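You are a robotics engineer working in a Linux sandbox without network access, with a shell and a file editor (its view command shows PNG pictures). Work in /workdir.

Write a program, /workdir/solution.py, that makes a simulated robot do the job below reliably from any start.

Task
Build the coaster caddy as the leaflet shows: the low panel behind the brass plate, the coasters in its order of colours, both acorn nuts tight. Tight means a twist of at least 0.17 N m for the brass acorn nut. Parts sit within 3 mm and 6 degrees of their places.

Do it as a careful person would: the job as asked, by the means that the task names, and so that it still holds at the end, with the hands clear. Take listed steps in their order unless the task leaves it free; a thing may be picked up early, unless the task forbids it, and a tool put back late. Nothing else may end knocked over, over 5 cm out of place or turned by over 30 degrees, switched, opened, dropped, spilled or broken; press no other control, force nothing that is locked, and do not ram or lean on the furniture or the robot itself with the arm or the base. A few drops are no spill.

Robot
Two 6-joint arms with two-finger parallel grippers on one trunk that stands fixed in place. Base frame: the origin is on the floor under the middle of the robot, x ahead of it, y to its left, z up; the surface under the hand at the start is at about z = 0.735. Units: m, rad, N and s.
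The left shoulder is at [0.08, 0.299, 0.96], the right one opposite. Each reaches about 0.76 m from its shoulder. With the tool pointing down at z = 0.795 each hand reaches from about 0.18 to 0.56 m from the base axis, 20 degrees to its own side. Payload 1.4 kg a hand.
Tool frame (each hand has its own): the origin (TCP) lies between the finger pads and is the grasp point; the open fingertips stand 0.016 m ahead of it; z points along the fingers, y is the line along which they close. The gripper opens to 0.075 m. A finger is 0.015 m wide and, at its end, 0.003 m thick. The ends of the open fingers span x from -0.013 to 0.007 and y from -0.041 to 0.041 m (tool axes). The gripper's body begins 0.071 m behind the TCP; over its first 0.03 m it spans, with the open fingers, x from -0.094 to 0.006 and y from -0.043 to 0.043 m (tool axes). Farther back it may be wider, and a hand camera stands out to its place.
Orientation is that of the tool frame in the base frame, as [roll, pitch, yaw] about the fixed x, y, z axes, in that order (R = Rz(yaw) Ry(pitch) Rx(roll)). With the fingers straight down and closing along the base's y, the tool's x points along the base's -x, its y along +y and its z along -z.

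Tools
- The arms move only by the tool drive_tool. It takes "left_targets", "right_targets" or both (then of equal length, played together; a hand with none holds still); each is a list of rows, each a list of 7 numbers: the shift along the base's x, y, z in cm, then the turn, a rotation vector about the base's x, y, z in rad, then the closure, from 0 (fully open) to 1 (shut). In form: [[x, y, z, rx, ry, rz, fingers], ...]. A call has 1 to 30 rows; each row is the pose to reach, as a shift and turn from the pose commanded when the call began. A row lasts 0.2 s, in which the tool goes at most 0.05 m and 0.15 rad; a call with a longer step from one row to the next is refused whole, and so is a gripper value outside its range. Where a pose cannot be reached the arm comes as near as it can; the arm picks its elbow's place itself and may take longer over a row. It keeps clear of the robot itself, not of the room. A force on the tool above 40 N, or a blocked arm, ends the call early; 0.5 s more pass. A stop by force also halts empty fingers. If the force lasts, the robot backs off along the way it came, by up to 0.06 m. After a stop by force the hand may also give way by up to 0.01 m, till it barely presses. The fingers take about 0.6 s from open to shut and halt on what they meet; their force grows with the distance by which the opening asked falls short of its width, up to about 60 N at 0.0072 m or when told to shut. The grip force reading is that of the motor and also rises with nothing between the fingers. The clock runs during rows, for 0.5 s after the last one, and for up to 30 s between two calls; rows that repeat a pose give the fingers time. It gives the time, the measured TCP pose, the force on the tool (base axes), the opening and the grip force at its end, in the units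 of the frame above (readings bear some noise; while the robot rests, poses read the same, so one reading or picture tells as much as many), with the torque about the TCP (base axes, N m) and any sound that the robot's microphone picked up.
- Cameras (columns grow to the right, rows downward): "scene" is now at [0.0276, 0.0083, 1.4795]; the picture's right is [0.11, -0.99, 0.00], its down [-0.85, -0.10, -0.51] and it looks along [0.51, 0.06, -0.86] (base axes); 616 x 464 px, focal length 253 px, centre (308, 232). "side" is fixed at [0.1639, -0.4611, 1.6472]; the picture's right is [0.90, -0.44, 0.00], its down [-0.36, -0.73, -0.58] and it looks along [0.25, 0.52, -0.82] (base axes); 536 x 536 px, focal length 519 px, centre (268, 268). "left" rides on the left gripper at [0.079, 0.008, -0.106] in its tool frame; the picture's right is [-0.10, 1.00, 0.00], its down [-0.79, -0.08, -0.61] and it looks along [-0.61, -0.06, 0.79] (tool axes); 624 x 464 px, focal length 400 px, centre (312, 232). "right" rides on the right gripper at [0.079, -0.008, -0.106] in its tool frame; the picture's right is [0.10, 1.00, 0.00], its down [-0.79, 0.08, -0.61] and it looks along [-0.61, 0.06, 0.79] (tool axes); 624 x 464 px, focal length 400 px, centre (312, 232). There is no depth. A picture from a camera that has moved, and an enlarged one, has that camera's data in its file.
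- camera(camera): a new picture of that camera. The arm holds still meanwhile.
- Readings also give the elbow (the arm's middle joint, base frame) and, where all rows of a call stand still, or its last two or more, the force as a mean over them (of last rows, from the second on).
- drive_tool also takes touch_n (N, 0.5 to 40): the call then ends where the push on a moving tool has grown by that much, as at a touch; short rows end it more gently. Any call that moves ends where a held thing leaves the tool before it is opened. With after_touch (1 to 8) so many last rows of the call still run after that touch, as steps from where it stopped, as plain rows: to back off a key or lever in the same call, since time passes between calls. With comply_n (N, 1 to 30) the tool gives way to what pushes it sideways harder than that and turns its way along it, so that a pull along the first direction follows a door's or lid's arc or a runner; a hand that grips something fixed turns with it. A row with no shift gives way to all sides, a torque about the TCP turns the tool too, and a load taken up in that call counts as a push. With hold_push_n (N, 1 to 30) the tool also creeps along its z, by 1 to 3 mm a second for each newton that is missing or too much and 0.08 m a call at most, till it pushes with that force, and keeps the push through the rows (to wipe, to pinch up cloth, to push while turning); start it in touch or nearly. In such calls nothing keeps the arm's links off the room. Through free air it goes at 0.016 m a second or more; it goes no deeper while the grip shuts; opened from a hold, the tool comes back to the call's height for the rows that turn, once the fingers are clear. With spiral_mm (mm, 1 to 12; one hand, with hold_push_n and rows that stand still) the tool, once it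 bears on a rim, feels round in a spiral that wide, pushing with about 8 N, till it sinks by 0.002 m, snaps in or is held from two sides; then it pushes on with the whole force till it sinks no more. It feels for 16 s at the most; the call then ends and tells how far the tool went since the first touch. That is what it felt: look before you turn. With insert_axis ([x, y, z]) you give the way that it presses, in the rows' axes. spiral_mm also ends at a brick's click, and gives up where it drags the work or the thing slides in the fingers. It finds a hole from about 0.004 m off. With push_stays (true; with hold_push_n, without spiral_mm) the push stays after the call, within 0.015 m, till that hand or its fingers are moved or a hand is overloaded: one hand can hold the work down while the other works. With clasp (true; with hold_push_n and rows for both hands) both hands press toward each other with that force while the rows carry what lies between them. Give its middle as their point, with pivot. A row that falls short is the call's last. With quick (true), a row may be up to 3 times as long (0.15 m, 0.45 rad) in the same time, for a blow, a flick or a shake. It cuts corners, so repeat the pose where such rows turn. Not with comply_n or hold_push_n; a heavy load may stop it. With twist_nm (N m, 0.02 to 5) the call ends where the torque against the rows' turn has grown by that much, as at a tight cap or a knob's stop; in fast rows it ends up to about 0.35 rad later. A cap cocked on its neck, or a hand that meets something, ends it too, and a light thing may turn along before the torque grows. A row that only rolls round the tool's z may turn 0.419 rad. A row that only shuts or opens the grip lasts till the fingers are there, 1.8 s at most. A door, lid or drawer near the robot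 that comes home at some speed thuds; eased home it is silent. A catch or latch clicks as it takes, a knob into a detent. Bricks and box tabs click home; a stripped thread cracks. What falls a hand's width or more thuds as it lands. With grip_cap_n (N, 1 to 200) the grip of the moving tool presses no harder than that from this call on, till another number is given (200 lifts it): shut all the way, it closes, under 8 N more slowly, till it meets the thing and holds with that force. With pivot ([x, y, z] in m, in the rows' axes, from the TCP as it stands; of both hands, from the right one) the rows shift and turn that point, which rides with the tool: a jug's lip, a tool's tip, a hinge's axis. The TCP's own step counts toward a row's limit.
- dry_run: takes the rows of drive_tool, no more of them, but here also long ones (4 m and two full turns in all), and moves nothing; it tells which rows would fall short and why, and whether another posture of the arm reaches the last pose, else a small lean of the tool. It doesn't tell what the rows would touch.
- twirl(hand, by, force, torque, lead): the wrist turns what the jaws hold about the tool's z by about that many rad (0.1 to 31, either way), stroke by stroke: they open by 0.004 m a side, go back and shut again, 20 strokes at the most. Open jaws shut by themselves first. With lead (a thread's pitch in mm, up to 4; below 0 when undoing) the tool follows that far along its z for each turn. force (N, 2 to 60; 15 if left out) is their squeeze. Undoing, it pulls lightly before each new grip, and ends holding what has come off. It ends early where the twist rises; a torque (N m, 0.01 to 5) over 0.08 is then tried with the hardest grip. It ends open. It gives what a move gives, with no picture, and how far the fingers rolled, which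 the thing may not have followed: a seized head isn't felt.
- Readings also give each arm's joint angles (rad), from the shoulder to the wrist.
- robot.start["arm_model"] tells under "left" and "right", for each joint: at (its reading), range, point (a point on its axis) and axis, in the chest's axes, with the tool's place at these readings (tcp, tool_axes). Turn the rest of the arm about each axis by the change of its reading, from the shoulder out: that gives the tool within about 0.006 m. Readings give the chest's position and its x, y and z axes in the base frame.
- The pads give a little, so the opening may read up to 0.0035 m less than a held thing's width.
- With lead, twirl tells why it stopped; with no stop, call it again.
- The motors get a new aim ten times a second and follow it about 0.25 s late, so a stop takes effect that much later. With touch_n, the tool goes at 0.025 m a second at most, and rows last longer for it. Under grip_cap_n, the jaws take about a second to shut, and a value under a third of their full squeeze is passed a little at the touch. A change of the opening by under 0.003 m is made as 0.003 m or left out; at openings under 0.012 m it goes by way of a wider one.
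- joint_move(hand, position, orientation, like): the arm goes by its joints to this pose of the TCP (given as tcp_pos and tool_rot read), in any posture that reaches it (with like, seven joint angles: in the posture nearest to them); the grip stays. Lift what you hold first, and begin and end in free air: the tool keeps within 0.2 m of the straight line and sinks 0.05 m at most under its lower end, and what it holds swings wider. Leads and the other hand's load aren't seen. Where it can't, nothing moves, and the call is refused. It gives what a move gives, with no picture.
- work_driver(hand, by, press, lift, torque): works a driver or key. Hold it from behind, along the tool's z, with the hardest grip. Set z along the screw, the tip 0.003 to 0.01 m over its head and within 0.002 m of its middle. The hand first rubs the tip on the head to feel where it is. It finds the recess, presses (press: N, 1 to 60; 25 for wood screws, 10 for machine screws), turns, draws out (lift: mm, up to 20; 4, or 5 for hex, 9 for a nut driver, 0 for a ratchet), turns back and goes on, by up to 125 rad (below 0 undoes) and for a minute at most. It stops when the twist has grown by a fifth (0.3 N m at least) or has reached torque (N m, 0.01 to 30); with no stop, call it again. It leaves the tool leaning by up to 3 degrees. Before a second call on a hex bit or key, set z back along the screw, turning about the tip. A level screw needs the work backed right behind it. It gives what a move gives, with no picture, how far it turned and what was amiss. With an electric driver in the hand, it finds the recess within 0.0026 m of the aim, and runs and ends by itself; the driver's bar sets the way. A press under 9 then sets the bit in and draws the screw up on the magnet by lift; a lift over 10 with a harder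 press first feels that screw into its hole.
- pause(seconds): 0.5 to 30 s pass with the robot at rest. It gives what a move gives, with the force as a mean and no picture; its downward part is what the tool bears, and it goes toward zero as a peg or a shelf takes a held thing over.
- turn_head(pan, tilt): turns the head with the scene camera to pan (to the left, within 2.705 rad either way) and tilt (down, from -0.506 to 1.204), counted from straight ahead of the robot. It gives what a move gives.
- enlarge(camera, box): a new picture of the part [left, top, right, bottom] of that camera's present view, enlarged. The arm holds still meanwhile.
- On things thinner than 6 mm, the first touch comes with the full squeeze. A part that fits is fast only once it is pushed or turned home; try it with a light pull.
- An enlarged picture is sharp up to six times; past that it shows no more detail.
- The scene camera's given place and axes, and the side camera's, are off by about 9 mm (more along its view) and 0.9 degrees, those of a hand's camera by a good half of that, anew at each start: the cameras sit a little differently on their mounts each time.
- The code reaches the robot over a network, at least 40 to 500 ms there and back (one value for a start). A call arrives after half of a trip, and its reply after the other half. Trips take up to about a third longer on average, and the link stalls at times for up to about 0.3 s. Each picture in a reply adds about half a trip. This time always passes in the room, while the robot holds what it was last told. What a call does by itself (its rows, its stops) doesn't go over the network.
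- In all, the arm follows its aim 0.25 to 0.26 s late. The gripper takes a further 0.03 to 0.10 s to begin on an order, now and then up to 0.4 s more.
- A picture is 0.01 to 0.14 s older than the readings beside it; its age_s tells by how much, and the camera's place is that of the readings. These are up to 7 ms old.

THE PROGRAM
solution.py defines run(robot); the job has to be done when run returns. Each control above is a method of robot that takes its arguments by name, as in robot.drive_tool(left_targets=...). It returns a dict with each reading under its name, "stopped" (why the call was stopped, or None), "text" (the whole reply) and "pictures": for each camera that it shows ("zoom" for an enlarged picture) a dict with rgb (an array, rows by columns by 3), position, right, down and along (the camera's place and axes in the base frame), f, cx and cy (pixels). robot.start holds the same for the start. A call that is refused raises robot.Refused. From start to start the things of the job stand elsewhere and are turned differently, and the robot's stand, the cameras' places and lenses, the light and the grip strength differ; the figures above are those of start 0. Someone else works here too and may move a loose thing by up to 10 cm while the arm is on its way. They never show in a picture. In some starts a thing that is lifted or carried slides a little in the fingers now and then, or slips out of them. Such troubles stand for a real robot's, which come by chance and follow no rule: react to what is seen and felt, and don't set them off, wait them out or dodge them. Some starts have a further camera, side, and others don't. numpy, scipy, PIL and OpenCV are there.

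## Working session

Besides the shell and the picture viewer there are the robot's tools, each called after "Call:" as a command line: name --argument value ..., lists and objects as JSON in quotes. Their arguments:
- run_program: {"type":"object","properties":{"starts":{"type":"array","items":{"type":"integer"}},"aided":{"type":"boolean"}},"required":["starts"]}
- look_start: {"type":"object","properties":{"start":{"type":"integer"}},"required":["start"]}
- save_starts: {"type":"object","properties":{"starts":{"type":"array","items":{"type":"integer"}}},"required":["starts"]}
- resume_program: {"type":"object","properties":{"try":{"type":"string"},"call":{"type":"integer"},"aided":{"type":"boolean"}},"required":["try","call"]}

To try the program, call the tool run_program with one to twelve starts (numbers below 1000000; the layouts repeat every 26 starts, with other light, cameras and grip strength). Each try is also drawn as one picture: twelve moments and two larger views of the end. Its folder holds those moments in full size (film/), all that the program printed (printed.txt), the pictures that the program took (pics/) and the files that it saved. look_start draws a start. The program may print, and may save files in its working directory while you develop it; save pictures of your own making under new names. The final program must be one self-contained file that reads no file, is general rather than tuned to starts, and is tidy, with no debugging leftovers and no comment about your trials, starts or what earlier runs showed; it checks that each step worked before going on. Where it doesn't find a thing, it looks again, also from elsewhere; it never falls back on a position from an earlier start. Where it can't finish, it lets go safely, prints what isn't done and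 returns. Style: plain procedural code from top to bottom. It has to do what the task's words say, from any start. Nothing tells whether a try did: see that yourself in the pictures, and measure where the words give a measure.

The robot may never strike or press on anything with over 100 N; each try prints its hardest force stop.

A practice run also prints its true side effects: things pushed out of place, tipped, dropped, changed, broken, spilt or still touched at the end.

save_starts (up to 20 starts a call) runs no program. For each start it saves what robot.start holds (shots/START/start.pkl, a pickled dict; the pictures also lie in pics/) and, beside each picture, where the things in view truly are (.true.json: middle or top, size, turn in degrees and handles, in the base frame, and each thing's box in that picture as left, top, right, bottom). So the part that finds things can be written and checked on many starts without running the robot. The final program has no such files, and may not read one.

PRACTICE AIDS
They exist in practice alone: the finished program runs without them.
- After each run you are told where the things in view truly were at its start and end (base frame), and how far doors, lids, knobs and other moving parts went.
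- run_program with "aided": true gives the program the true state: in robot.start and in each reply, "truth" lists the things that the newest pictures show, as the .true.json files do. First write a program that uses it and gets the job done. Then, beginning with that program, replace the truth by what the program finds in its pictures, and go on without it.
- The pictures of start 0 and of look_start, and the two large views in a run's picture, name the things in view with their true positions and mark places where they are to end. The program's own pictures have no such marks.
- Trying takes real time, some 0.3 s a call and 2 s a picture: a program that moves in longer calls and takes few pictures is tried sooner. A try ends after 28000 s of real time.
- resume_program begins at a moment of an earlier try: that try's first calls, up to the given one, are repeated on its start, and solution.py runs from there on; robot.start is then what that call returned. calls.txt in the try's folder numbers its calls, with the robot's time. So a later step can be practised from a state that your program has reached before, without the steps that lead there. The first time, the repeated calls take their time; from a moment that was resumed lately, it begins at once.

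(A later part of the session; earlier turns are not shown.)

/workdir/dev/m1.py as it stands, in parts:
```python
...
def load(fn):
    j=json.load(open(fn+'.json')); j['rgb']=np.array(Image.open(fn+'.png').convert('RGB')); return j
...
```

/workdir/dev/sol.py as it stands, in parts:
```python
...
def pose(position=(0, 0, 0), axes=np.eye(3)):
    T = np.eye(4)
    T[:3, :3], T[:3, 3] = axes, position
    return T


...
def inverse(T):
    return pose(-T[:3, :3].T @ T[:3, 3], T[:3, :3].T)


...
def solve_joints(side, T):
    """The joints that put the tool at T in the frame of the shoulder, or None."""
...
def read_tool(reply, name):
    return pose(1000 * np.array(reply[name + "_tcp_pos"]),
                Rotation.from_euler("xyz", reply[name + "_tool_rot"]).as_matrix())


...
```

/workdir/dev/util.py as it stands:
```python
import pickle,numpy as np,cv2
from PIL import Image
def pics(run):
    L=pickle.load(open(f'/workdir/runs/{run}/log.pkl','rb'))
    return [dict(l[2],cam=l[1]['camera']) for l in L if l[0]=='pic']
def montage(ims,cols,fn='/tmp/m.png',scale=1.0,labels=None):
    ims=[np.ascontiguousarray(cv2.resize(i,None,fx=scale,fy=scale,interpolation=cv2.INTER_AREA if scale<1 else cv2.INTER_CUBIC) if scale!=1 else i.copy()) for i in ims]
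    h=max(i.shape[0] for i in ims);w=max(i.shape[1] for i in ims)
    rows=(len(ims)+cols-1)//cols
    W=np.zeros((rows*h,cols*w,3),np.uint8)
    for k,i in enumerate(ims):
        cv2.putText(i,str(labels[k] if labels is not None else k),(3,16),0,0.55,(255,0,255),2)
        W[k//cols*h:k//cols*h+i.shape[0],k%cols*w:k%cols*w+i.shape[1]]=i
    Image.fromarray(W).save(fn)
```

```bash
cd /workdir/runs/008_start2; grep -v '^  #' trace.txt | cut -c1-330; grep '^  #' trace.txt | grep -v ' $' | tail; ls *.jpg | head -30
```

```text
[7] left True innov [-5.89 10.21  0.14 -0.97  0.77 -1.78] sig [23.4  22.76 18.96  3.43  3.87  3.75]
[9] left True innov [-2.43 -0.71  0.78  0.72 -0.04  0.01] sig [2.8  3.32 2.05 0.68 0.7  0.34]
[11] left True innov [ 0.17  0.04 -3.13 -0.1   0.18  0.13] sig [1.46 1.75 2.41 0.3  0.19 0.17]
[13] left True innov [ 0.13  0.44  1.02  0.01  0.01 -0.02] sig [0.68 1.03 0.48 0.16 0.16 0.13]
[15] left True innov [ 0.62 -0.41  0.04 -0.14  0.22  0.06] sig [0.71 0.72 0.49 0.14 0.17 0.13]
[17] left True innov [-0.04  0.74  1.09  0.1   0.16  0.07] sig [1.02 0.76 1.02 0.16 0.18 0.17]
[17] [0.14 0.11 0.11 0.08 0.1  0.07]
[20] right True innov [-9.19  6.2  -1.77  0.93 -1.57 -1.65] sig [23.28 22.09 17.67  3.08  4.2   3.69]
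[22] right True innov [-1.94  0.82 -0.26 -0.3  -0.46 -0.06] sig [3.86 3.46 2.28 0.72 0.79 0.33]
[24] right True innov [ 0.22  0.33 -1.28  0.05  0.37  0.  ] sig [1.25 1.64 2.14 0.31 0.2  0.19]
[27] right True innov [ 0.73  0.03  0.36  0.06 -0.03  0.07] sig [0.73 0.9  0.46 0.16 0.17 0.13]
[29] right True innov [ 0.42  0.27 -0.37  0.    0.14 -0.03] sig [0.67 0.7  0.46 0.14 0.15 0.13]
[31] right True innov [ 0.24 -1.01  0.41  0.12  0.14 -0.08] sig [1.22 0.64 1.2  0.14 0.21 0.14]
[31] [0.14 0.11 0.11 0.07 0.09 0.09]
[36] hand share {'board': (209, 0.91), 'base': (699, 0.9), 'right end': (16, 0.81)} innov [-0.6   0.36 -0.51 -0.2   0.01  0.06] [ 0.15 -0.27 -0.22  0.06  0.   -0.03] grip [0. 0. 0. 0. 0. 0.] base [-0.16  0.   -0.    0.    0.    0.06]
[40] hand share {'board': (230, 0.81), 'base': (572, 0.91), 'right end': (11, 1.0)} innov [-0.22  0.38 -0.3  -0.05 -0.06  0.02] [ 0.05 -0.4  -0.34  0.08 -0.04 -0.18] grip [0. 0. 0. 0. 0. 0.] base [-0.15 -0.04 -0.   -0.    0.   -0.01]
[42] travel True
[43] hover share {'board': (36, 0.92), 'right end': (35, 0.86)} innov [0. 0. 0. 0. 0. 0.] [-0.46  0.19  0.1  -0.07 -0.04  0.16] grip [0. 0. 0. 0. 0. 0.] base [-0.15 -0.04 -0.   -0.    0.   -0.01]
[43] [-0.65 -0.2  -0.07 -0.02  0.22 -0.23]
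[44] err [-0.9   1.08 -0.98  0.1   0.23 -0.1 ]
[45] gap 15.7
[47] travel True
[47] vp 2 0.155029296875 [[ -0.38   0.87   0.32 -78.93]
 [  0.66   0.5   -0.56  54.52]
 [ -0.64   0.    -0.77 265.78]
 [  0.     0.     0.     1.  ]]
[48] travel True
[50] high share {'board': (141, 0.99), 'base': (58, 0.9), 'right end': (147, 0.82)} innov [-0.34 -0.03 -0.46 -0.03 -0.07 -0.01] [ 0.19  0.09  0.02 -0.    0.05 -0.08] grip [ 0.38 -0.03  1.35  0.01 -0.39 -0.36] base [ 0.13  0.25 -0.   -0.    0.   -0.04]
[51] pred [-3.84 -1.04  0.77 -0.35  0.61  0.18]
[53] al share {'board': (151, 1.0), 'base': (55, 0.89), 'right end': (143, 0.8)} innov [ 0.22  0.04 -0.1  -0.02  0.03 -0.03] [-0.02 -0.33  0.16  0.03  0.03  0.11] grip [ 0.21 -0.12  1.44  0.06 -0.35 -0.2 ] base [ 0.3   0.36 -0.   -0.    0.   -0.12]
[53] seen [-3.66 -1.26  0.69 -0.24  0.68 -0.08]
[54] pred [-2.35 -0.63  2.22 -0.24  0.69 -0.08]
[56] al share {'board': (152, 0.99), 'base': (56, 0.86), 'right end': (143, 0.81)} innov [ 0.04 -0.05 -0.04  0.   -0.01 -0.  ] [-0.22 -0.14 -0.18  0.   -0.02  0.02] grip [ 0.41 -0.11  1.18  0.06 -0.36 -0.27] base [ 0.4   0.52 -0.   -0.    0.   -0.22]
[56] seen [-2.55 -0.82  2.59 -0.27  0.67 -0.04]
[57] pred [-2.49 -0.78  2.56 -0.27  0.66 -0.03]
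[59] al share {'board': (152, 1.0), 'base': (56, 0.88), 'right end': (142, 0.79)} innov [ 0.01 -0.11 -0.    0.01 -0.01 -0.  ] [-0.05 -0.1  -0.02  0.01  0.01  0.  ] grip [ 0.41 -0.09  1.23  0.05 -0.35 -0.28] base [ 0.49  0.58 -0.   -0.    0.   -0.3 ]
[59] seen [-2.49 -0.86  2.56 -0.28  0.69 -0.03]
[61] press 1 [-2.76 -0.86 -1.6 ] [ 0.4 -0.7 -0.1]
[62] press 2 [-2.26 -0.66 -2.4 ] [0.  0.9 2.1]
[63] press 3 [-2.36 -0.66 -2.6 ] [-0.1 -0.9  3.8]
[64] press 4 [-2.46 -0.66 -2.9 ] [0.4 0.5 4.7]
[65] press 5 [-2.06 -0.86 -3.2 ] [-1.6 -0.6  5.1]
[66] press 6 [-2.26 -1.16 -3.4 ] [-0.7  0.7  8.8]
[67] press 8 [-2.36 -1.26 -3.7 ] [-1.6  0.1  8.8]
[69] press share {'board': (144, 0.99), 'base': (52, 0.9), 'right end': (133, 0.83)} innov [-0.06 -0.3  -0.09  0.04  0.    0.02] [-0.76  0.18 -0.03 -0.02 -0.16  0.02] grip [-0.03 -0.25  0.17  0.2  -0.3  -0.15] base [ 0.63  0.65 -0.   -0.    0.   -0.3 ]
[69] seen [-2.58  1.86 -0.13 -0.21  0.15 -0.2 ]
[70] pause [-1.96 -1.26 -3.7 ] [-1.6  0.2  7. ]
[71] side -1 [-1.86 -1.56 -3.8 ] [-1.8 -1.2  6.3]
[72] side share {'board': (116, 0.98), 'base': (52, 0.9), 'right end': (107, 0.87)} innov [-0.05  0.06 -0.08 -0.05 -0.01  0.02] [ 0.    0.05 -0.01 -0.01 -0.   -0.  ] grip [-0.11 -0.19  0.24  0.14 -0.36 -0.25] base [ 0.85  0.71 -0.   -0.    0.   -0.28]
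[72] seen [-1.91  1.74 -0.23 -0.28  0.05 -0.13]
[73] side -2 [-1.46 -2.56 -3.6 ] [-1.9 -0.8  7.6]
[74] side share {'board': (116, 0.98), 'base': (52, 0.9), 'right end': (108, 0.83)} innov [-0.   -0.11 -0.01 -0.01 -0.    0.02] [ 0.01  0.02 -0.   -0.    0.   -0.  ] grip [ 0.04 -0.17  0.27  0.15 -0.33 -0.29] base [ 1.02  0.74 -0.   -0.    0.   -0.31]
[74] seen [-1.75  1.66 -0.26 -0.28 -0.12 -0.09]
[75] side -3 [-1.16 -3.06 -3.7 ] [-1.9  0.3 10.3]
[76] side share {'board': (115, 1.0), 'base': (52, 0.88), 'right end': (108, 0.86)} innov [-0.   -0.12 -0.   -0.    0.    0.01] [ 0.01  0.14 -0.03 -0.02 -0.   -0.  ] grip [ 0.08 -0.03  0.21  0.03 -0.27 -0.26] base [ 1.21  0.8  -0.   -0.    0.   -0.33]
[76] seen [-1.43  1.54 -0.34 -0.16 -0.2   0.02]
[77] side -4 [-1.26 -3.56 -3.6 ] [-2.8  0.  11.3]
[78] side share {'board': (116, 0.99), 'base': (52, 0.88), 'right end': (108, 0.87)} innov [-0.01 -0.09  0.02 -0.    0.    0.01] [ 0.    0.1  -0.02 -0.02 -0.   -0.  ] grip [ 0.01  0.07  0.32 -0.1  -0.24 -0.28] base [ 1.3   0.76 -0.   -0.    0.01 -0.36]
[78] seen [-1.17  1.48 -0.34  0.08 -0.35  0.08]
[79] side -5 [-1.06 -3.86 -3.8 ] [-2.1  0.6  7.9]
[80] side share {'board': (116, 1.0), 'base': (52, 0.81), 'right end': (107, 0.82)} innov [ 0.02 -0.09  0.02 -0.   -0.    0.  ] [-0.    0.05 -0.02 -0.01 -0.   -0.  ] grip [-0.1   0.12  0.14 -0.15 -0.29 -0.34] base [ 1.46  0.81 -0.   -0.    0.01 -0.36]
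[80] seen [-0.92  1.5  -0.33  0.19 -0.4   0.15]
o_0036_hand_left.jpg
o_0036_hand_right.jpg
o_0040_hand_left.jpg
o_0040_hand_right.jpg
o_0043_hover_right.jpg
o_0050_high_left.jpg
o_0050_high_right.jpg
o_0053_al_left.jpg
o_0053_al_right.jpg
o_0056_al_left.jpg
o_0056_al_right.jpg
o_0059_al_left.jpg
o_0059_al_right.jpg
o_0069_press_left.jpg
o_0069_press_right.jpg
o_0072_side_left.jpg
o_0074_side_left.jpg
o_0076_side_left.jpg
o_0078_side_left.jpg
o_0080_side_left.jpg
```

```bash
cd /workdir/runs/008_start2; cat > /workdir/dev/mont.py <<'EOF'
import sys;sys.path.insert(0,'/workdir/dev')
from util import *
cols=int(sys.argv[1]);sc=float(sys.argv[2]);fs=sys.argv[3:]
montage([np.array(Image.open(f).convert('RGB')) for f in fs],cols,scale=sc,labels=[f.split('/')[-1][:26] for f in fs])
EOF
python3 /workdir/dev/mont.py 2 0.75 o_0036_hand_left.jpg o_0040_hand_left.jpg o_0059_al_left.jpg o_0059_al_right.jpg; grep '^  #' trace.txt | sed -n 22,32p | cut -c1-200
```

```text
  #38 t133.3 drive_tool {'l': 13} {} F[0.1, 0.5, -0.8] M[-0.01, 0.02, -0.04] gap 0.075 0.1  
  #41 t141.7 drive_tool {'l': 25} {} F[0.9, -0.7, -1.0] M[-0.01, -0.03, 0.03] gap 0.075 0.1  
  #42 t148.0 drive_tool {'r': 24} {} F[0.0, -0.3, 0.5] M[-0.02, 0.04, 0.02] gap 0.0305 0.0  
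  #44 t151.6 drive_tool {'r': 8} {} F[0.0, 0.5, 2.4] M[0.0, 0.02, 0.01] gap 0.0305 0.1  
  #45 t153.2 drive_tool {'r': 2} {} F[-1.1, -0.7, 2.4] M[0.01, 0.2, 0.01] gap 0.0157 52.0  
  #46 t157.9 drive_tool {'r': 18} {} F[0.0, -0.3, -1.0] M[0.02, -0.01, -0.03] gap 0.0157 52.0  
  #47 t160.8 drive_tool {'r': 9} {} F[-2.8, -1.9, -2.7] M[0.02, -0.02, 0.0] gap 0.0157 52.0  
  #48 t167.6 drive_tool {'l': 28} {} F[-3.0, 2.0, -1.5] M[-0.02, -0.01, -0.02] gap 0.075 0.1  
  #51 t171.3 drive_tool {'r': 4} {} F[0.7, 1.1, 0.4] M[0.0, 0.0, 0.03] gap 0.0157 52.0  
  #54 t174.5 drive_tool {'r': 2} {} F[-2.3, -0.4, -1.4] M[-0.02, -0.03, -0.01] gap 0.0157 52.3  
  #57 t177.8 drive_tool {'r': 2} {} F[-0.1, -0.7, -0.7] M[0.05, 0.03, 0.01] gap 0.0157 51.7  
```

View /tmp/m.png

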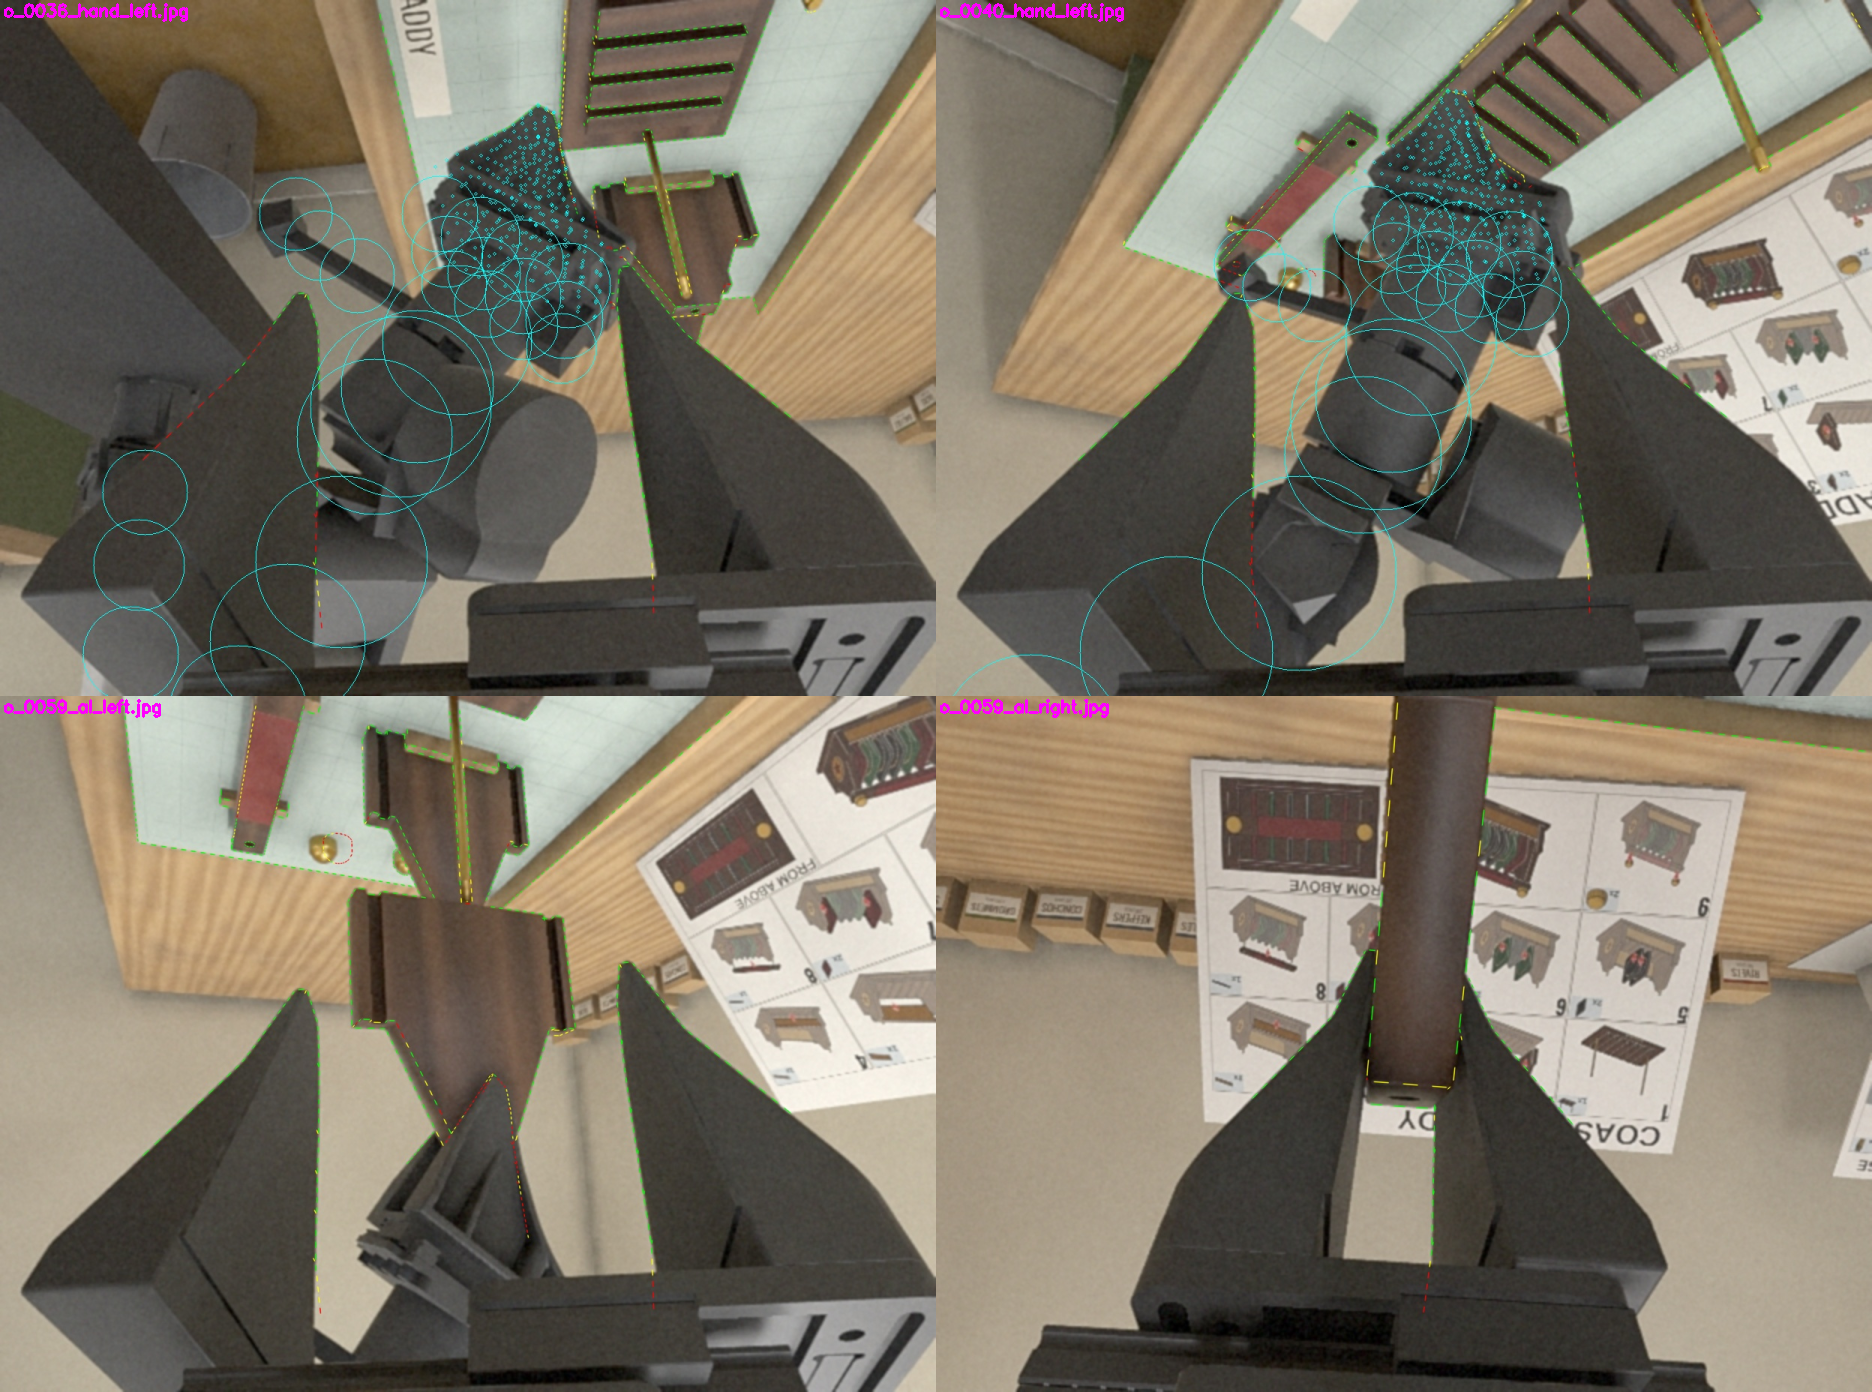

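```bash
cd /workdir/dev; cat > t6.py <<'EOF'
import pickle,sys
from sol import *
np.set_printoptions(precision=2,suppress=True,linewidth=200)
run=sys.argv[1];L=pickle.load(open(f'/workdir/runs/{run}/log.pkl','rb'));st=pickle.load(open(f'/workdir/shots/{run.split("start")[1]}/start.pkl','rb'))
cmd={h:read_tool(st,h) for h in('left','right')}
for n,name,kw,r in L:
    for h,s in(('left',1),('right',-1)):
        if h+'_targets' in kw and name=='drive_tool':
            x=np.array(kw[h+'_targets'][-1]);c=cmd[h]=pose(cmd[h][:3,3]+x[:3]*10,Rotation.from_rotvec(x[3:6]).as_matrix()@cmd[h][:3,:3])
            rd=read_tool(r,h);sh=inverse(pose((60,300*s,960)));q=solve_joints(s,sh@rd);qc=solve_joints(s,sh@c)
            if h=='right':print(n,h,len(kw[h+'_targets']),c[:3,3].round(),rd[:3,3]-c[:3,3],np.degrees(q-qc),q,r[h+'_wrist_force'])
EOF
python3 t6.py 008_start2 | head -30
```

```text
2 right 16 [ 230. -430. 1010.] [ 0.7 -0.7  0.2] [-0.11  0.36 -0.33  0.1  -0.04  0.19] [-0.62 -0.2   1.87  1.33  1.47 -0.6 ] [0.5, 0.8, -0.2]
19 right 16 [ 338. -183.  982.] [-0.4   0.17  0.37] [ 0.15  0.03 -0.12  0.19  0.14 -0.11] [ 0.42 -0.06  1.87  0.98  1.71  0.39] [0.2, 0.5, 0.5]
21 right 13 [ 395. -305.  928.] [ 0.6  -0.04 -0.14] [ 0.03  0.19 -0.19  0.01  0.12  0.36] [-0.1   0.1   1.93  0.81  1.21 -0.81] [-0.6, 0.6, -0.3]
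23 right 12 [ 503. -229.  926.] [-0.22 -0.72  0.05] [-0.14 -0.3   0.5  -0.39 -0.14  0.19] [ 0.11  0.7   1.08  1.31  1.2  -1.43] [1.2, 0.1, 1.3]
25 right 30 [ 406. -180.  935.] [-0.63 -0.58 -0.93] [-0.22  0.12  0.05  0.03 -0.46 -0.66] [0.32 0.32 1.62 1.05 1.75 0.93] [0.8, 1.2, 0.0]
26 right 1 [ 406. -180.  935.] [-0.63 -0.58 -0.93] [-0.22  0.12  0.05  0.03 -0.46 -0.66] [0.32 0.32 1.62 1.05 1.75 0.93] [1.9, -0.4, 1.0]
28 right 11 [ 448. -246.  931.] [ 0.45 -0.07  0.37] [ 0.07 -0.04 -0.05 -0.06  0.24  0.11] [0.11 0.66 1.14 1.34 1.55 0.13] [-2.3, -0.9, -0.2]
30 right 14 [ 356. -134.  847.] [-0.74 -0.09 -1.06] [ 0.12  0.15 -0.01  0.13  0.13 -0.05] [ 0.55  0.    2.59 -0.23  1.69  0.17] [2.6, 0.4, -1.3]
32 right 18 [ 230. -430. 1010.] [ 0.7 -0.2 -0.3] [ 0.07  0.22 -0.1  -0.06  0.07  0.27] [-0.61 -0.2   1.87  1.33  1.47 -0.6 ] [-0.1, 0.8, -0.9]
33 right 25 [409. -58. 837.] [-0.57 -0.21  0.5 ] [-0.03 -0.11 -0.08  0.34 -0.18 -0.13] [0.7  0.39 2.05 0.12 1.97 0.6 ] [0.8, 0.3, -0.1]
37 right 16 [410. -60. 838.] [0.13 0.05 0.43] [ 0.05 -0.08  0.03 -0.06  0.21  0.25] [ 0.53  0.44  1.92  0.3   1.29 -0.42] [-0.1, 0.5, -0.2]
42 right 24 [ 532. -284.  905.] [-0.15 -0.09  0.64] [-0.11 -0.15  0.13 -0.1  -0.33 -0.24] [0.03 0.36 1.82 0.25 1.57 0.05] [0.0, -0.3, 0.5]
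44 right 8 [ 531. -282.  850.] [0.2  1.13 1.45] [ 0.2  -0.03 -0.46  0.7   0.21  0.09] [0.04 0.46 1.91 0.07 1.58 0.05] [0.0, 0.5, 2.4]
45 right 2 [ 531. -282.  850.] [0.   0.93 1.25] [ 0.12 -0.05 -0.37  0.62  0.04  0.03] [0.04 0.46 1.91 0.07 1.58 0.05] [-1.1, -0.7, 2.4]
46 right 18 [ 531. -283.  987.] [-2.05 -0.44 -3.86] [-0.02  0.2   0.26  0.31  0.09  0.07] [0.03 0.3  1.57 0.58 1.58 0.05] [0.0, -0.3, -1.0]
47 right 9 [ 501. -136. 1033.] [-2.25 -0.43 -1.63] [ 0.05 -0.01  0.11  0.49 -0.08 -0.22] [0.41 0.33 1.34 0.81 1.8  0.34] [-2.8, -1.9, -2.7]
51 right 4 [ 501. -137. 1013.] [-2.85 -0.19 -2.34] [ 0.13 -0.03  0.26  0.47 -0.   -0.14] [0.41 0.32 1.43 0.74 1.8  0.35] [0.7, 1.1, 0.4]
54 right 2 [ 501. -136. 1013.] [-1.27  0.37 -0.86] [ 0.11  0.43 -0.72  1.07  0.07  0.22] [0.41 0.33 1.41 0.75 1.8  0.35] [-2.3, -0.4, -1.4]
57 right 2 [ 501. -136. 1013.] [-1.42  0.17 -0.49] [ 0.1   0.36 -0.69  1.07  0.07  0.15] [0.41 0.33 1.41 0.75 1.8  0.35] [-0.1, -0.7, -0.7]
60 right 2 [ 500. -132. 1012.] [-2.56 -1.16 -1.3 ] [-0.02  0.09 -0.21  0.96 -0.05 -0.03] [0.42 0.33 1.42 0.75 1.81 0.36] [-1.2, 0.0, -2.3]
61 right 2 [ 500. -132. 1011.] [-2.76 -0.86 -0.6 ] [ 0.01  0.18 -0.55  1.32 -0.08  0.03] [0.42 0.33 1.42 0.75 1.81 0.36] [0.4, -0.7, -0.1]
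62 right 2 [ 500. -132. 1010.] [-2.26 -0.66 -0.4 ] [ 0.03  0.22 -0.59  1.22 -0.04 -0.07] [0.42 0.33 1.42 0.75 1.81 0.36] [0.0, 0.9, 2.1]
63 right 2 [ 500. -132. 1009.] [-2.36 -0.66  0.4 ] [ 0.04  0.21 -0.76  1.4  -0.04 -0.07] [0.42 0.33 1.42 0.74 1.81 0.36] [-0.1, -0.9, 3.8]
64 right 2 [ 500. -132. 1008.] [-2.46 -0.66  1.1 ] [ 0.07  0.17 -0.84  1.5   0.07  0.04] [0.42 0.33 1.42 0.74 1.81 0.36] [0.4, 0.5, 4.7]
65 right 2 [ 500. -132. 1007.] [-2.06 -0.86  1.8 ] [ 0.02  0.24 -1.09  1.67  0.04 -0.  ] [0.42 0.33 1.42 0.74 1.81 0.36] [-1.6, -0.6, 5.1]
66 right 2 [ 500. -132. 1006.] [-2.26 -1.16  2.6 ] [ 0.01 -0.04 -0.79  1.41  0.08  0.01] [0.42 0.32 1.43 0.73 1.81 0.36] [-0.7, 0.7, 8.8]
67 right 2 [ 500. -132. 1004.] [-2.36 -1.26  4.3 ] [ 0.02 -0.27 -0.76  1.37  0.11 -0.05] [0.42 0.32 1.44 0.72 1.81 0.36] [-1.6, 0.1, 8.8]
71 right 2 [ 500. -133. 1004.] [-1.86 -0.56  4.2 ] [ 0.12 -0.12 -0.93  1.38  0.28  0.07] [0.42 0.32 1.44 0.72 1.81 0.36] [-1.8, -1.2, 6.3]
73 right 2 [ 500. -134. 1004.] [-1.46 -0.56  4.4 ] [ 0.14 -0.22 -0.73  1.07  0.39  0.1 ] [0.41 0.32 1.45 0.72 1.81 0.35] [-1.9, -0.8, 7.6]
75 right 2 [ 500. -135. 1004.] [-1.16 -0.06  4.3 ] [ 0.16 -0.25 -0.61  0.83  0.34  0.08] [0.41 0.32 1.45 0.71 1.81 0.35] [-1.9, 0.3, 10.3]
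```

```bash
cd /workdir; ls; wc -l src/*.py dev/*.py; cat src/p1_shapes.py
```

```text
dev
pics
runs
shots
solution.py
src
start0
summ.py
summ2.py
   259 src/p1_shapes.py
   243 src/p2_vision.py
   196 src/p3_arms.py
   272 src/p4_moves.py
   122 src/p5_handling.py
     8 dev/build.py
    36 dev/ctl0.py
    29 dev/e1.py
    55 dev/e2.py
    50 dev/hooks.py
    58 dev/kin.py
    30 dev/kin0.py
    20 dev/m1.py
    26 dev/m2.py
    15 dev/m3.py
    57 dev/m4.py
    24 dev/m5.py
    38 dev/m6.py
    26 dev/m7.py
    73 dev/m8.py
     4 dev/mont.py
    13 dev/show.py
  1092 dev/sol.py
    32 dev/t1.py
    20 dev/t2.py
     8 dev/t3.py
    23 dev/t4.py
    30 dev/t5.py
    11 dev/t6.py
    14 dev/util.py
   232 dev/vis0.py
  3116 total
"""Builds the coaster caddy with both arms.

Lengths are millimetres and poses are 4 x 4 matrices. The working frame is that of the
project board: its origin lies on the middle of the mat, x away from the robot, z up.
Every thing is a model of convex solids whose edges are fitted to the pictures.
"""
import itertools
from types import SimpleNamespace as Record

import cv2
import numpy as np
from scipy.linalg import block_diag
from scipy.spatial import ConvexHull
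from scipy.spatial.transform import Rotation


# ---------------------------------------------------------------- poses

def unit(v):
    return v / np.maximum(np.linalg.norm(v, axis=-1, keepdims=True), 1e-12)


def pose(position=(0, 0, 0), axes=np.eye(3)):
    T = np.eye(4)
    T[:3, :3], T[:3, 3] = axes, position
    return T


def upright(x=0, y=0, z=0, yaw=0):
    """A pose that is turned about the vertical only (degrees)."""
    return pose((x, y, z), Rotation.from_euler("z", yaw, degrees=True).as_matrix())


def tool_pose(position, yaw, pitch):
    """Fingers down, then leaning ahead by pitch, then turned by yaw (degrees)."""
    return pose(position, Rotation.from_euler("ZY", [yaw, 180 - pitch], degrees=True).as_matrix())


def inverse(T):
    return pose(-T[:3, :3].T @ T[:3, 3], T[:3, :3].T)


def apply(T, points):
    return points @ np.swapaxes(T[..., :3, :3], -1, -2) + (T[:3, 3] if T.ndim == 2 else T[:, None, :3, 3])


def motion(step):
    """The pose, or the poses, given by a shift and a rotation vector."""
    step = np.asarray(step, float)
    T = np.zeros(step.shape[:-1] + (4, 4))
    T[..., :3, :3] = Rotation.from_rotvec(step[..., 3:]).as_matrix()
    T[..., :3, 3], T[..., 3, 3] = step[..., :3], 1
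    return T


def between(A, B):
    """Shift and rotation vector from pose A to pose B, in the axes of A."""
    T = inverse(A) @ B
    return np.r_[T[:3, 3], Rotation.from_matrix(T[:3, :3]).as_rotvec()]


def spread(shift, turn):
    """Covariance of a pose from its deviations in mm and degrees."""
    return np.diag(np.r_[np.ones(3) * shift, np.radians(np.ones(3) * turn)] ** 2 + 1e-12)


def place_of(thing):
    return thing.pose if thing.parent is None else place_of(thing.parent) @ thing.pose


def put(thing, T, parent):
    """Sets a thing at T, from now on riding with parent."""
    thing.parent = parent
    thing.pose = T if parent is None else inverse(place_of(parent)) @ T


def rides_with(thing, other):
    return thing is not None and (thing is other or rides_with(thing.parent, other))


# ---------------------------------------------------------------- models

(MAT, WALNUT, BRASS, PINE, TAN, RED, BLACK, GREEN, WINE, HOLE, PAPER, TABLE, FINGER, ROBOT,
 UNKNOWN, LINE) = range(16)
COLOURS = np.array([
    [165, 185, 172], [98, 68, 60], [165, 130, 45], [170, 130, 90], [150, 100, 42], [135, 50, 55],
    [58, 56, 58], [52, 90, 56], [105, 45, 48], [15, 10, 8], [215, 210, 198], [170, 130, 85],
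    [40, 40, 40], [40, 40, 40], [175, 160, 135], [0, 0, 0]], float)

ROD_Y, ROD_TOP, FLOOR, RIB_TOP = 93.4, 157.0, 10.0, 23.5
END_HEIGHT, SHOULDER, GROOVE_X = 125.0, 66.0, 50.6
SLOT_PITCH, HANDLE_HEIGHT, NUT_RADIUS, NUT_WALL = 26.0, 12.0, 12.5, 11.0


def solid(corners, material, rounding=0.5):
    """A convex solid with its face planes and, for each edge, its ends and both face normals."""
    corners = np.array(corners, float)
    hull = ConvexHull(corners)
    planes, face = np.unique(hull.equations.round(6) + 0.0, axis=0, return_inverse=True)
    face = face.ravel()
    edges = [(*corners[np.delete(hull.simplices[i], k)], planes[face[i], :3], planes[face[j], :3])
             for i, around in enumerate(hull.neighbors) for k, j in enumerate(around)
             if face[i] < face[j]]
    return Record(corners=corners, planes=planes, edges=edges, rounding=rounding,
                  materials=np.full(len(planes), material), low=corners.min(0), high=corners.max(0))


def box(xs, ys, zs, material, rounding=0.5):
    return solid(list(itertools.product(xs, ys, zs)), material, rounding)


def lifted(outline, axis, level):
    return np.insert(np.array(outline, float), axis, level, axis=1)


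def prism(outline, axis, levels, material, rounding=0.5):
    return solid(np.concatenate([lifted(outline, axis, h) for h in levels]), material, rounding)


def circle(radius, count, centre=(0, 0)):
    angles = (np.arange(count) + 0.5) * 2 * np.pi / count
    return centre + radius * np.c_[np.cos(angles), np.sin(angles)]


def painted(outline, axis, level, facing, inner, outer):
    """The border of a patch of colour on a face."""
    points, normal = lifted(outline, axis, level), np.eye(3)[axis] * facing
    if np.cross(points[1] - points[0], points[2] - points[1]) @ normal < 0:
        points = points[::-1]
    return [(a, b, normal, inner, outer) for a, b in zip(points, np.roll(points, -1, 0))]


def depth_in(solids, points):
    """How far each point lies outside the nearest solid; below zero inside."""
    return np.min([(points @ s.planes[:, :3].T + s.planes[:, 3]).max(1) for s in solids], axis=0)


def shape(solids, marks=(), plain=(), length=5.0):
    """A model: its solids, and its edges and marks cut into short pieces. Plain solids give none."""
    lines = [(a, b, n1, n2, s.rounding, -1, -1) for s in solids for a, b, n1, n2 in s.edges]
    lines += [(np.array(a), np.array(b), n, n, 0, inner, outer) for a, b, n, inner, outer in marks]
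    rows = []
    for a, b, *rest in lines:
        count = max(1, round(np.linalg.norm(b - a) / length))
        rows += [np.hstack([a + (b - a) * (k + 0.5) / count, (b - a) / (2 * count), *rest])
                 for k in range(count)]
    rows, every = np.reshape(rows, (-1, 15)), [*solids, *plain]
    middle, n1, n2 = rows[:, :3], rows[:, 6:9], rows[:, 9:12]
    cosine = (n1 * n2).sum(1, keepdims=True)
    over = [middle + 0.3 * (a + unit(a * cosine - b)) for a, b in ((n1, n2), (n2, n1))]
    rows = rows[(rows[:, 13] >= 0) | (np.minimum(*[depth_in(every, p) for p in over]) > 0)]
    corners = np.concatenate([s.corners for s in every])
    return Record(solids=every, low=corners.min(0), high=corners.max(0), middle=rows[:, :3],
                  half=rows[:, 3:6], n1=rows[:, 6:9], n2=rows[:, 9:12], rounding=rows[:, 12:13],
                  paint=rows[:, 13:15].astype(int))


def board_shape():
    """The cutting mat with its grid, back rail, label and the holders of the parts."""
    solids = [box((-175, 175), (-370, 370), (-9, 0), MAT, 0),
              box((168.7, 175), (-370, 370), (0, 23.8), PINE, 0)]
    for s in (-1, 1):
        solids += [box((5.4, 74.6), (y + s * 4.1, y + s * 9.4), (0, 15.5), PINE, 0)
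                   for y in 150 + 37 * np.arange(6)]
        solids += [box((-4.8, 64.8), (y + s * 9, y + s * 14.6), (0, 13.5), PINE, 0) for y in (-170, -240)]
        solids += [box((x + s * 4.3, x + s * 9.5), (185.4, 304.6), (0, 11.3), PINE, 0) for x in (-45, -100)]
        solids += [box((-114.8, -65.2), (s * 60 - 214.8, s * 60 - 205.2), (0, 10), PINE, 0)]
    xs, ys, up = -167.49 + 25.39 * np.arange(13), -353.85 + 25.41 * np.arange(29), np.eye(3)[2]
    grid = [((x, ys[0], 0), (x, ys[-1], 0), up, LINE, MAT) for x in xs]
    grid += [((xs[0], y, 0), (160, y, 0), up, LINE, MAT) for y in ys]
    return shape(solids, grid, [box((-165, -131), (-76, 76), (-1, 0.3), PAPER),
                                box((-200, 300), (-450, 450), (-40, -9), TABLE)], length=8)


def base_shape():
    sides = [-84.5, *[(k - 2.5) * SLOT_PITCH + s * 3.7 for k in range(6) for s in (-1, 1)], 84.5]
    solids = [box((-62, 62), (-112, 112), (0, FLOOR), WALNUT, 2)]
    solids += [box((-45.5, 45.5), sides[k:k + 2], (FLOOR, RIB_TOP), WALNUT, 0.1) for k in range(0, 14, 2)]
    solids += [prism(circle(2.92, 16, (0, y)), 2, (FLOOR, ROD_TOP), BRASS, 0.8) for y in (-ROD_Y, ROD_Y)]
    return shape(solids, plain=[box((-63.5, -62), (-30, 30), (1, FLOOR), BRASS)])


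def end_shape():
    """Grooves on the +y face, star on the -y face."""
    top = [(-43.5, SHOULDER), (43.5, SHOULDER), (16.2, END_HEIGHT), (-16.2, END_HEIGHT)]
    solids = [prism(top, 1, (-8, 8), WALNUT, 2), box((-47.3, 47.3), (-8, 8), (0, SHOULDER), WALNUT, 1.4)]
    for s in (-1, 1):
        solids += [box((s * 47.3, s * 53.9), (-8, 3.4), (0, SHOULDER), WALNUT, 1.4),
                   box((s * 53.9, s * 60), (-8, 8), (0, SHOULDER), WALNUT, 1.4)]
    return shape(solids, painted(circle(3.68, 10), 2, END_HEIGHT, 1, HOLE, WALNUT)
                 + painted(circle(26.45, 30, (0, 48)), 1, -8.4, -1, TAN, WALNUT))


def panel_shape(height):
    sheet = box((-3, 3), (-89.5, 89.5), (0, height), TAN, 1.2)
    sheet.materials[np.abs(sheet.planes[:, 0]) < 0.5] = WINE
    return shape([sheet])


def coaster_shape(colour):
    outline = [(32 * sx + 13 * np.cos(a), 45 + 32 * sz + 13 * np.sin(a))
               for k, (sx, sz) in enumerate([(1, 1), (-1, 1), (-1, -1), (1, -1)])
               for a in (k + np.linspace(0, 1, 5)) * np.pi / 2]
    rings = [line for s in (-1, 1) for radius, inner, outer in ((34.4, TAN, colour), (30.8, colour, TAN))
             for line in painted(circle(radius, 36, (0, 45)), 1, 3 * s, s, inner, outer)]
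    return shape([prism(outline, 1, (-3, 3), colour, 0.9)], rings)


def handle_shape():
    solids = [box((-13, 13), ys, (0, HANDLE_HEIGHT), material, 0.5)
              for ys, material in (((-108, -58.7), WALNUT), ((-58.7, 58.7), RED), ((58.7, 108), WALNUT))]
    return shape(solids, [line for y in (-ROD_Y, ROD_Y)
                          for line in painted(circle(4.17, 10, (0, y)), 2, HANDLE_HEIGHT, 1, HOLE, WALNUT)])


def nut_shape():
    profile = [(NUT_RADIUS, 0), (NUT_RADIUS, NUT_WALL), (10.8, 15), (7.6, 18), (3, 19.8)]
    return shape([solid(np.concatenate([lifted(circle(r, 20), 2, z) for r, z in profile]), BRASS, 0.3)])


# Sections of a finger in the tool frame: z, x of its near and far edge, y of its outer and inner face.
FINGER_SECTIONS = np.array([
    [15.0, 5.42, -5.13, 2.91, 0.09], [7.2, 5.47, -13.38, 4.31, 0.19], [-5.8, 5.46, -23.88, 6.6, 0.39],
    [-12.8, 5.81, -30.49, 7.72, 0.94], [-19.8, 5.96, -36.56, 10.52, 1.29], [-27.8, 5.98, -44.1, 13.87, 1.86],
    [-37.8, 5.97, -55, 18.09, 1], [-47.8, 5.86, -75, 22.4, 1], [-71, 6, -88, 30, 1]])


def finger_shape(side):
    cuts = [[(near, side * outer, z), (near, side * inner, z), (far, side * inner, z)]
            for z, near, far, outer, inner in FINGER_SECTIONS]
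    slabs = [solid(a + b, FINGER, 0) for a, b in zip(cuts, cuts[1:])]
    return shape(slabs[:6], plain=slabs[6:], length=2.5)


def gripper_shape():
    return shape([], plain=[box((-94, 6), (-43, 43), (-101, -71), ROBOT),
                            prism(circle(32, 8, (-44, 0)), 2, (-200, -101), ROBOT),
                            box((-15, 60), (-15, 15), (-135, -115), ROBOT)])


def new_thing(name, model, T=np.eye(4), parent=None):
    return Record(name=name, shape=model, pose=T, parent=parent)


def kit():
    """The board and its parts, each in its holder. The nuts lie loose and are searched for."""
    end, nut = end_shape(), nut_shape()
    coasters = {colour: coaster_shape(code) for colour, code in
                (("black", BLACK), ("green", GREEN), ("burgundy", WINE))}
    things = [new_thing("board", board_shape()), new_thing("base", base_shape()),
              new_thing("right end", end, upright(30, -240)), new_thing("left end", end, upright(30, -170)),
              new_thing("tall panel", panel_shape(64), upright(-45, 245)),
              new_thing("low panel", panel_shape(36), upright(-100, 245)),
              new_thing("handle", handle_shape(), upright(-90, -210, 10)),
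              new_thing("right nut", nut, upright(50, -310)), new_thing("left nut", nut, upright(-15, -310))]
    for k, colour in enumerate(["black", "green", "burgundy", "black", "burgundy", "green"]):
        name = f"{'first' if k < 3 else 'second'} {colour} coaster"
        things.append(new_thing(name, coasters[colour], upright(40, 150 + 37 * k)))
    return {thing.name: thing for thing in things}
```

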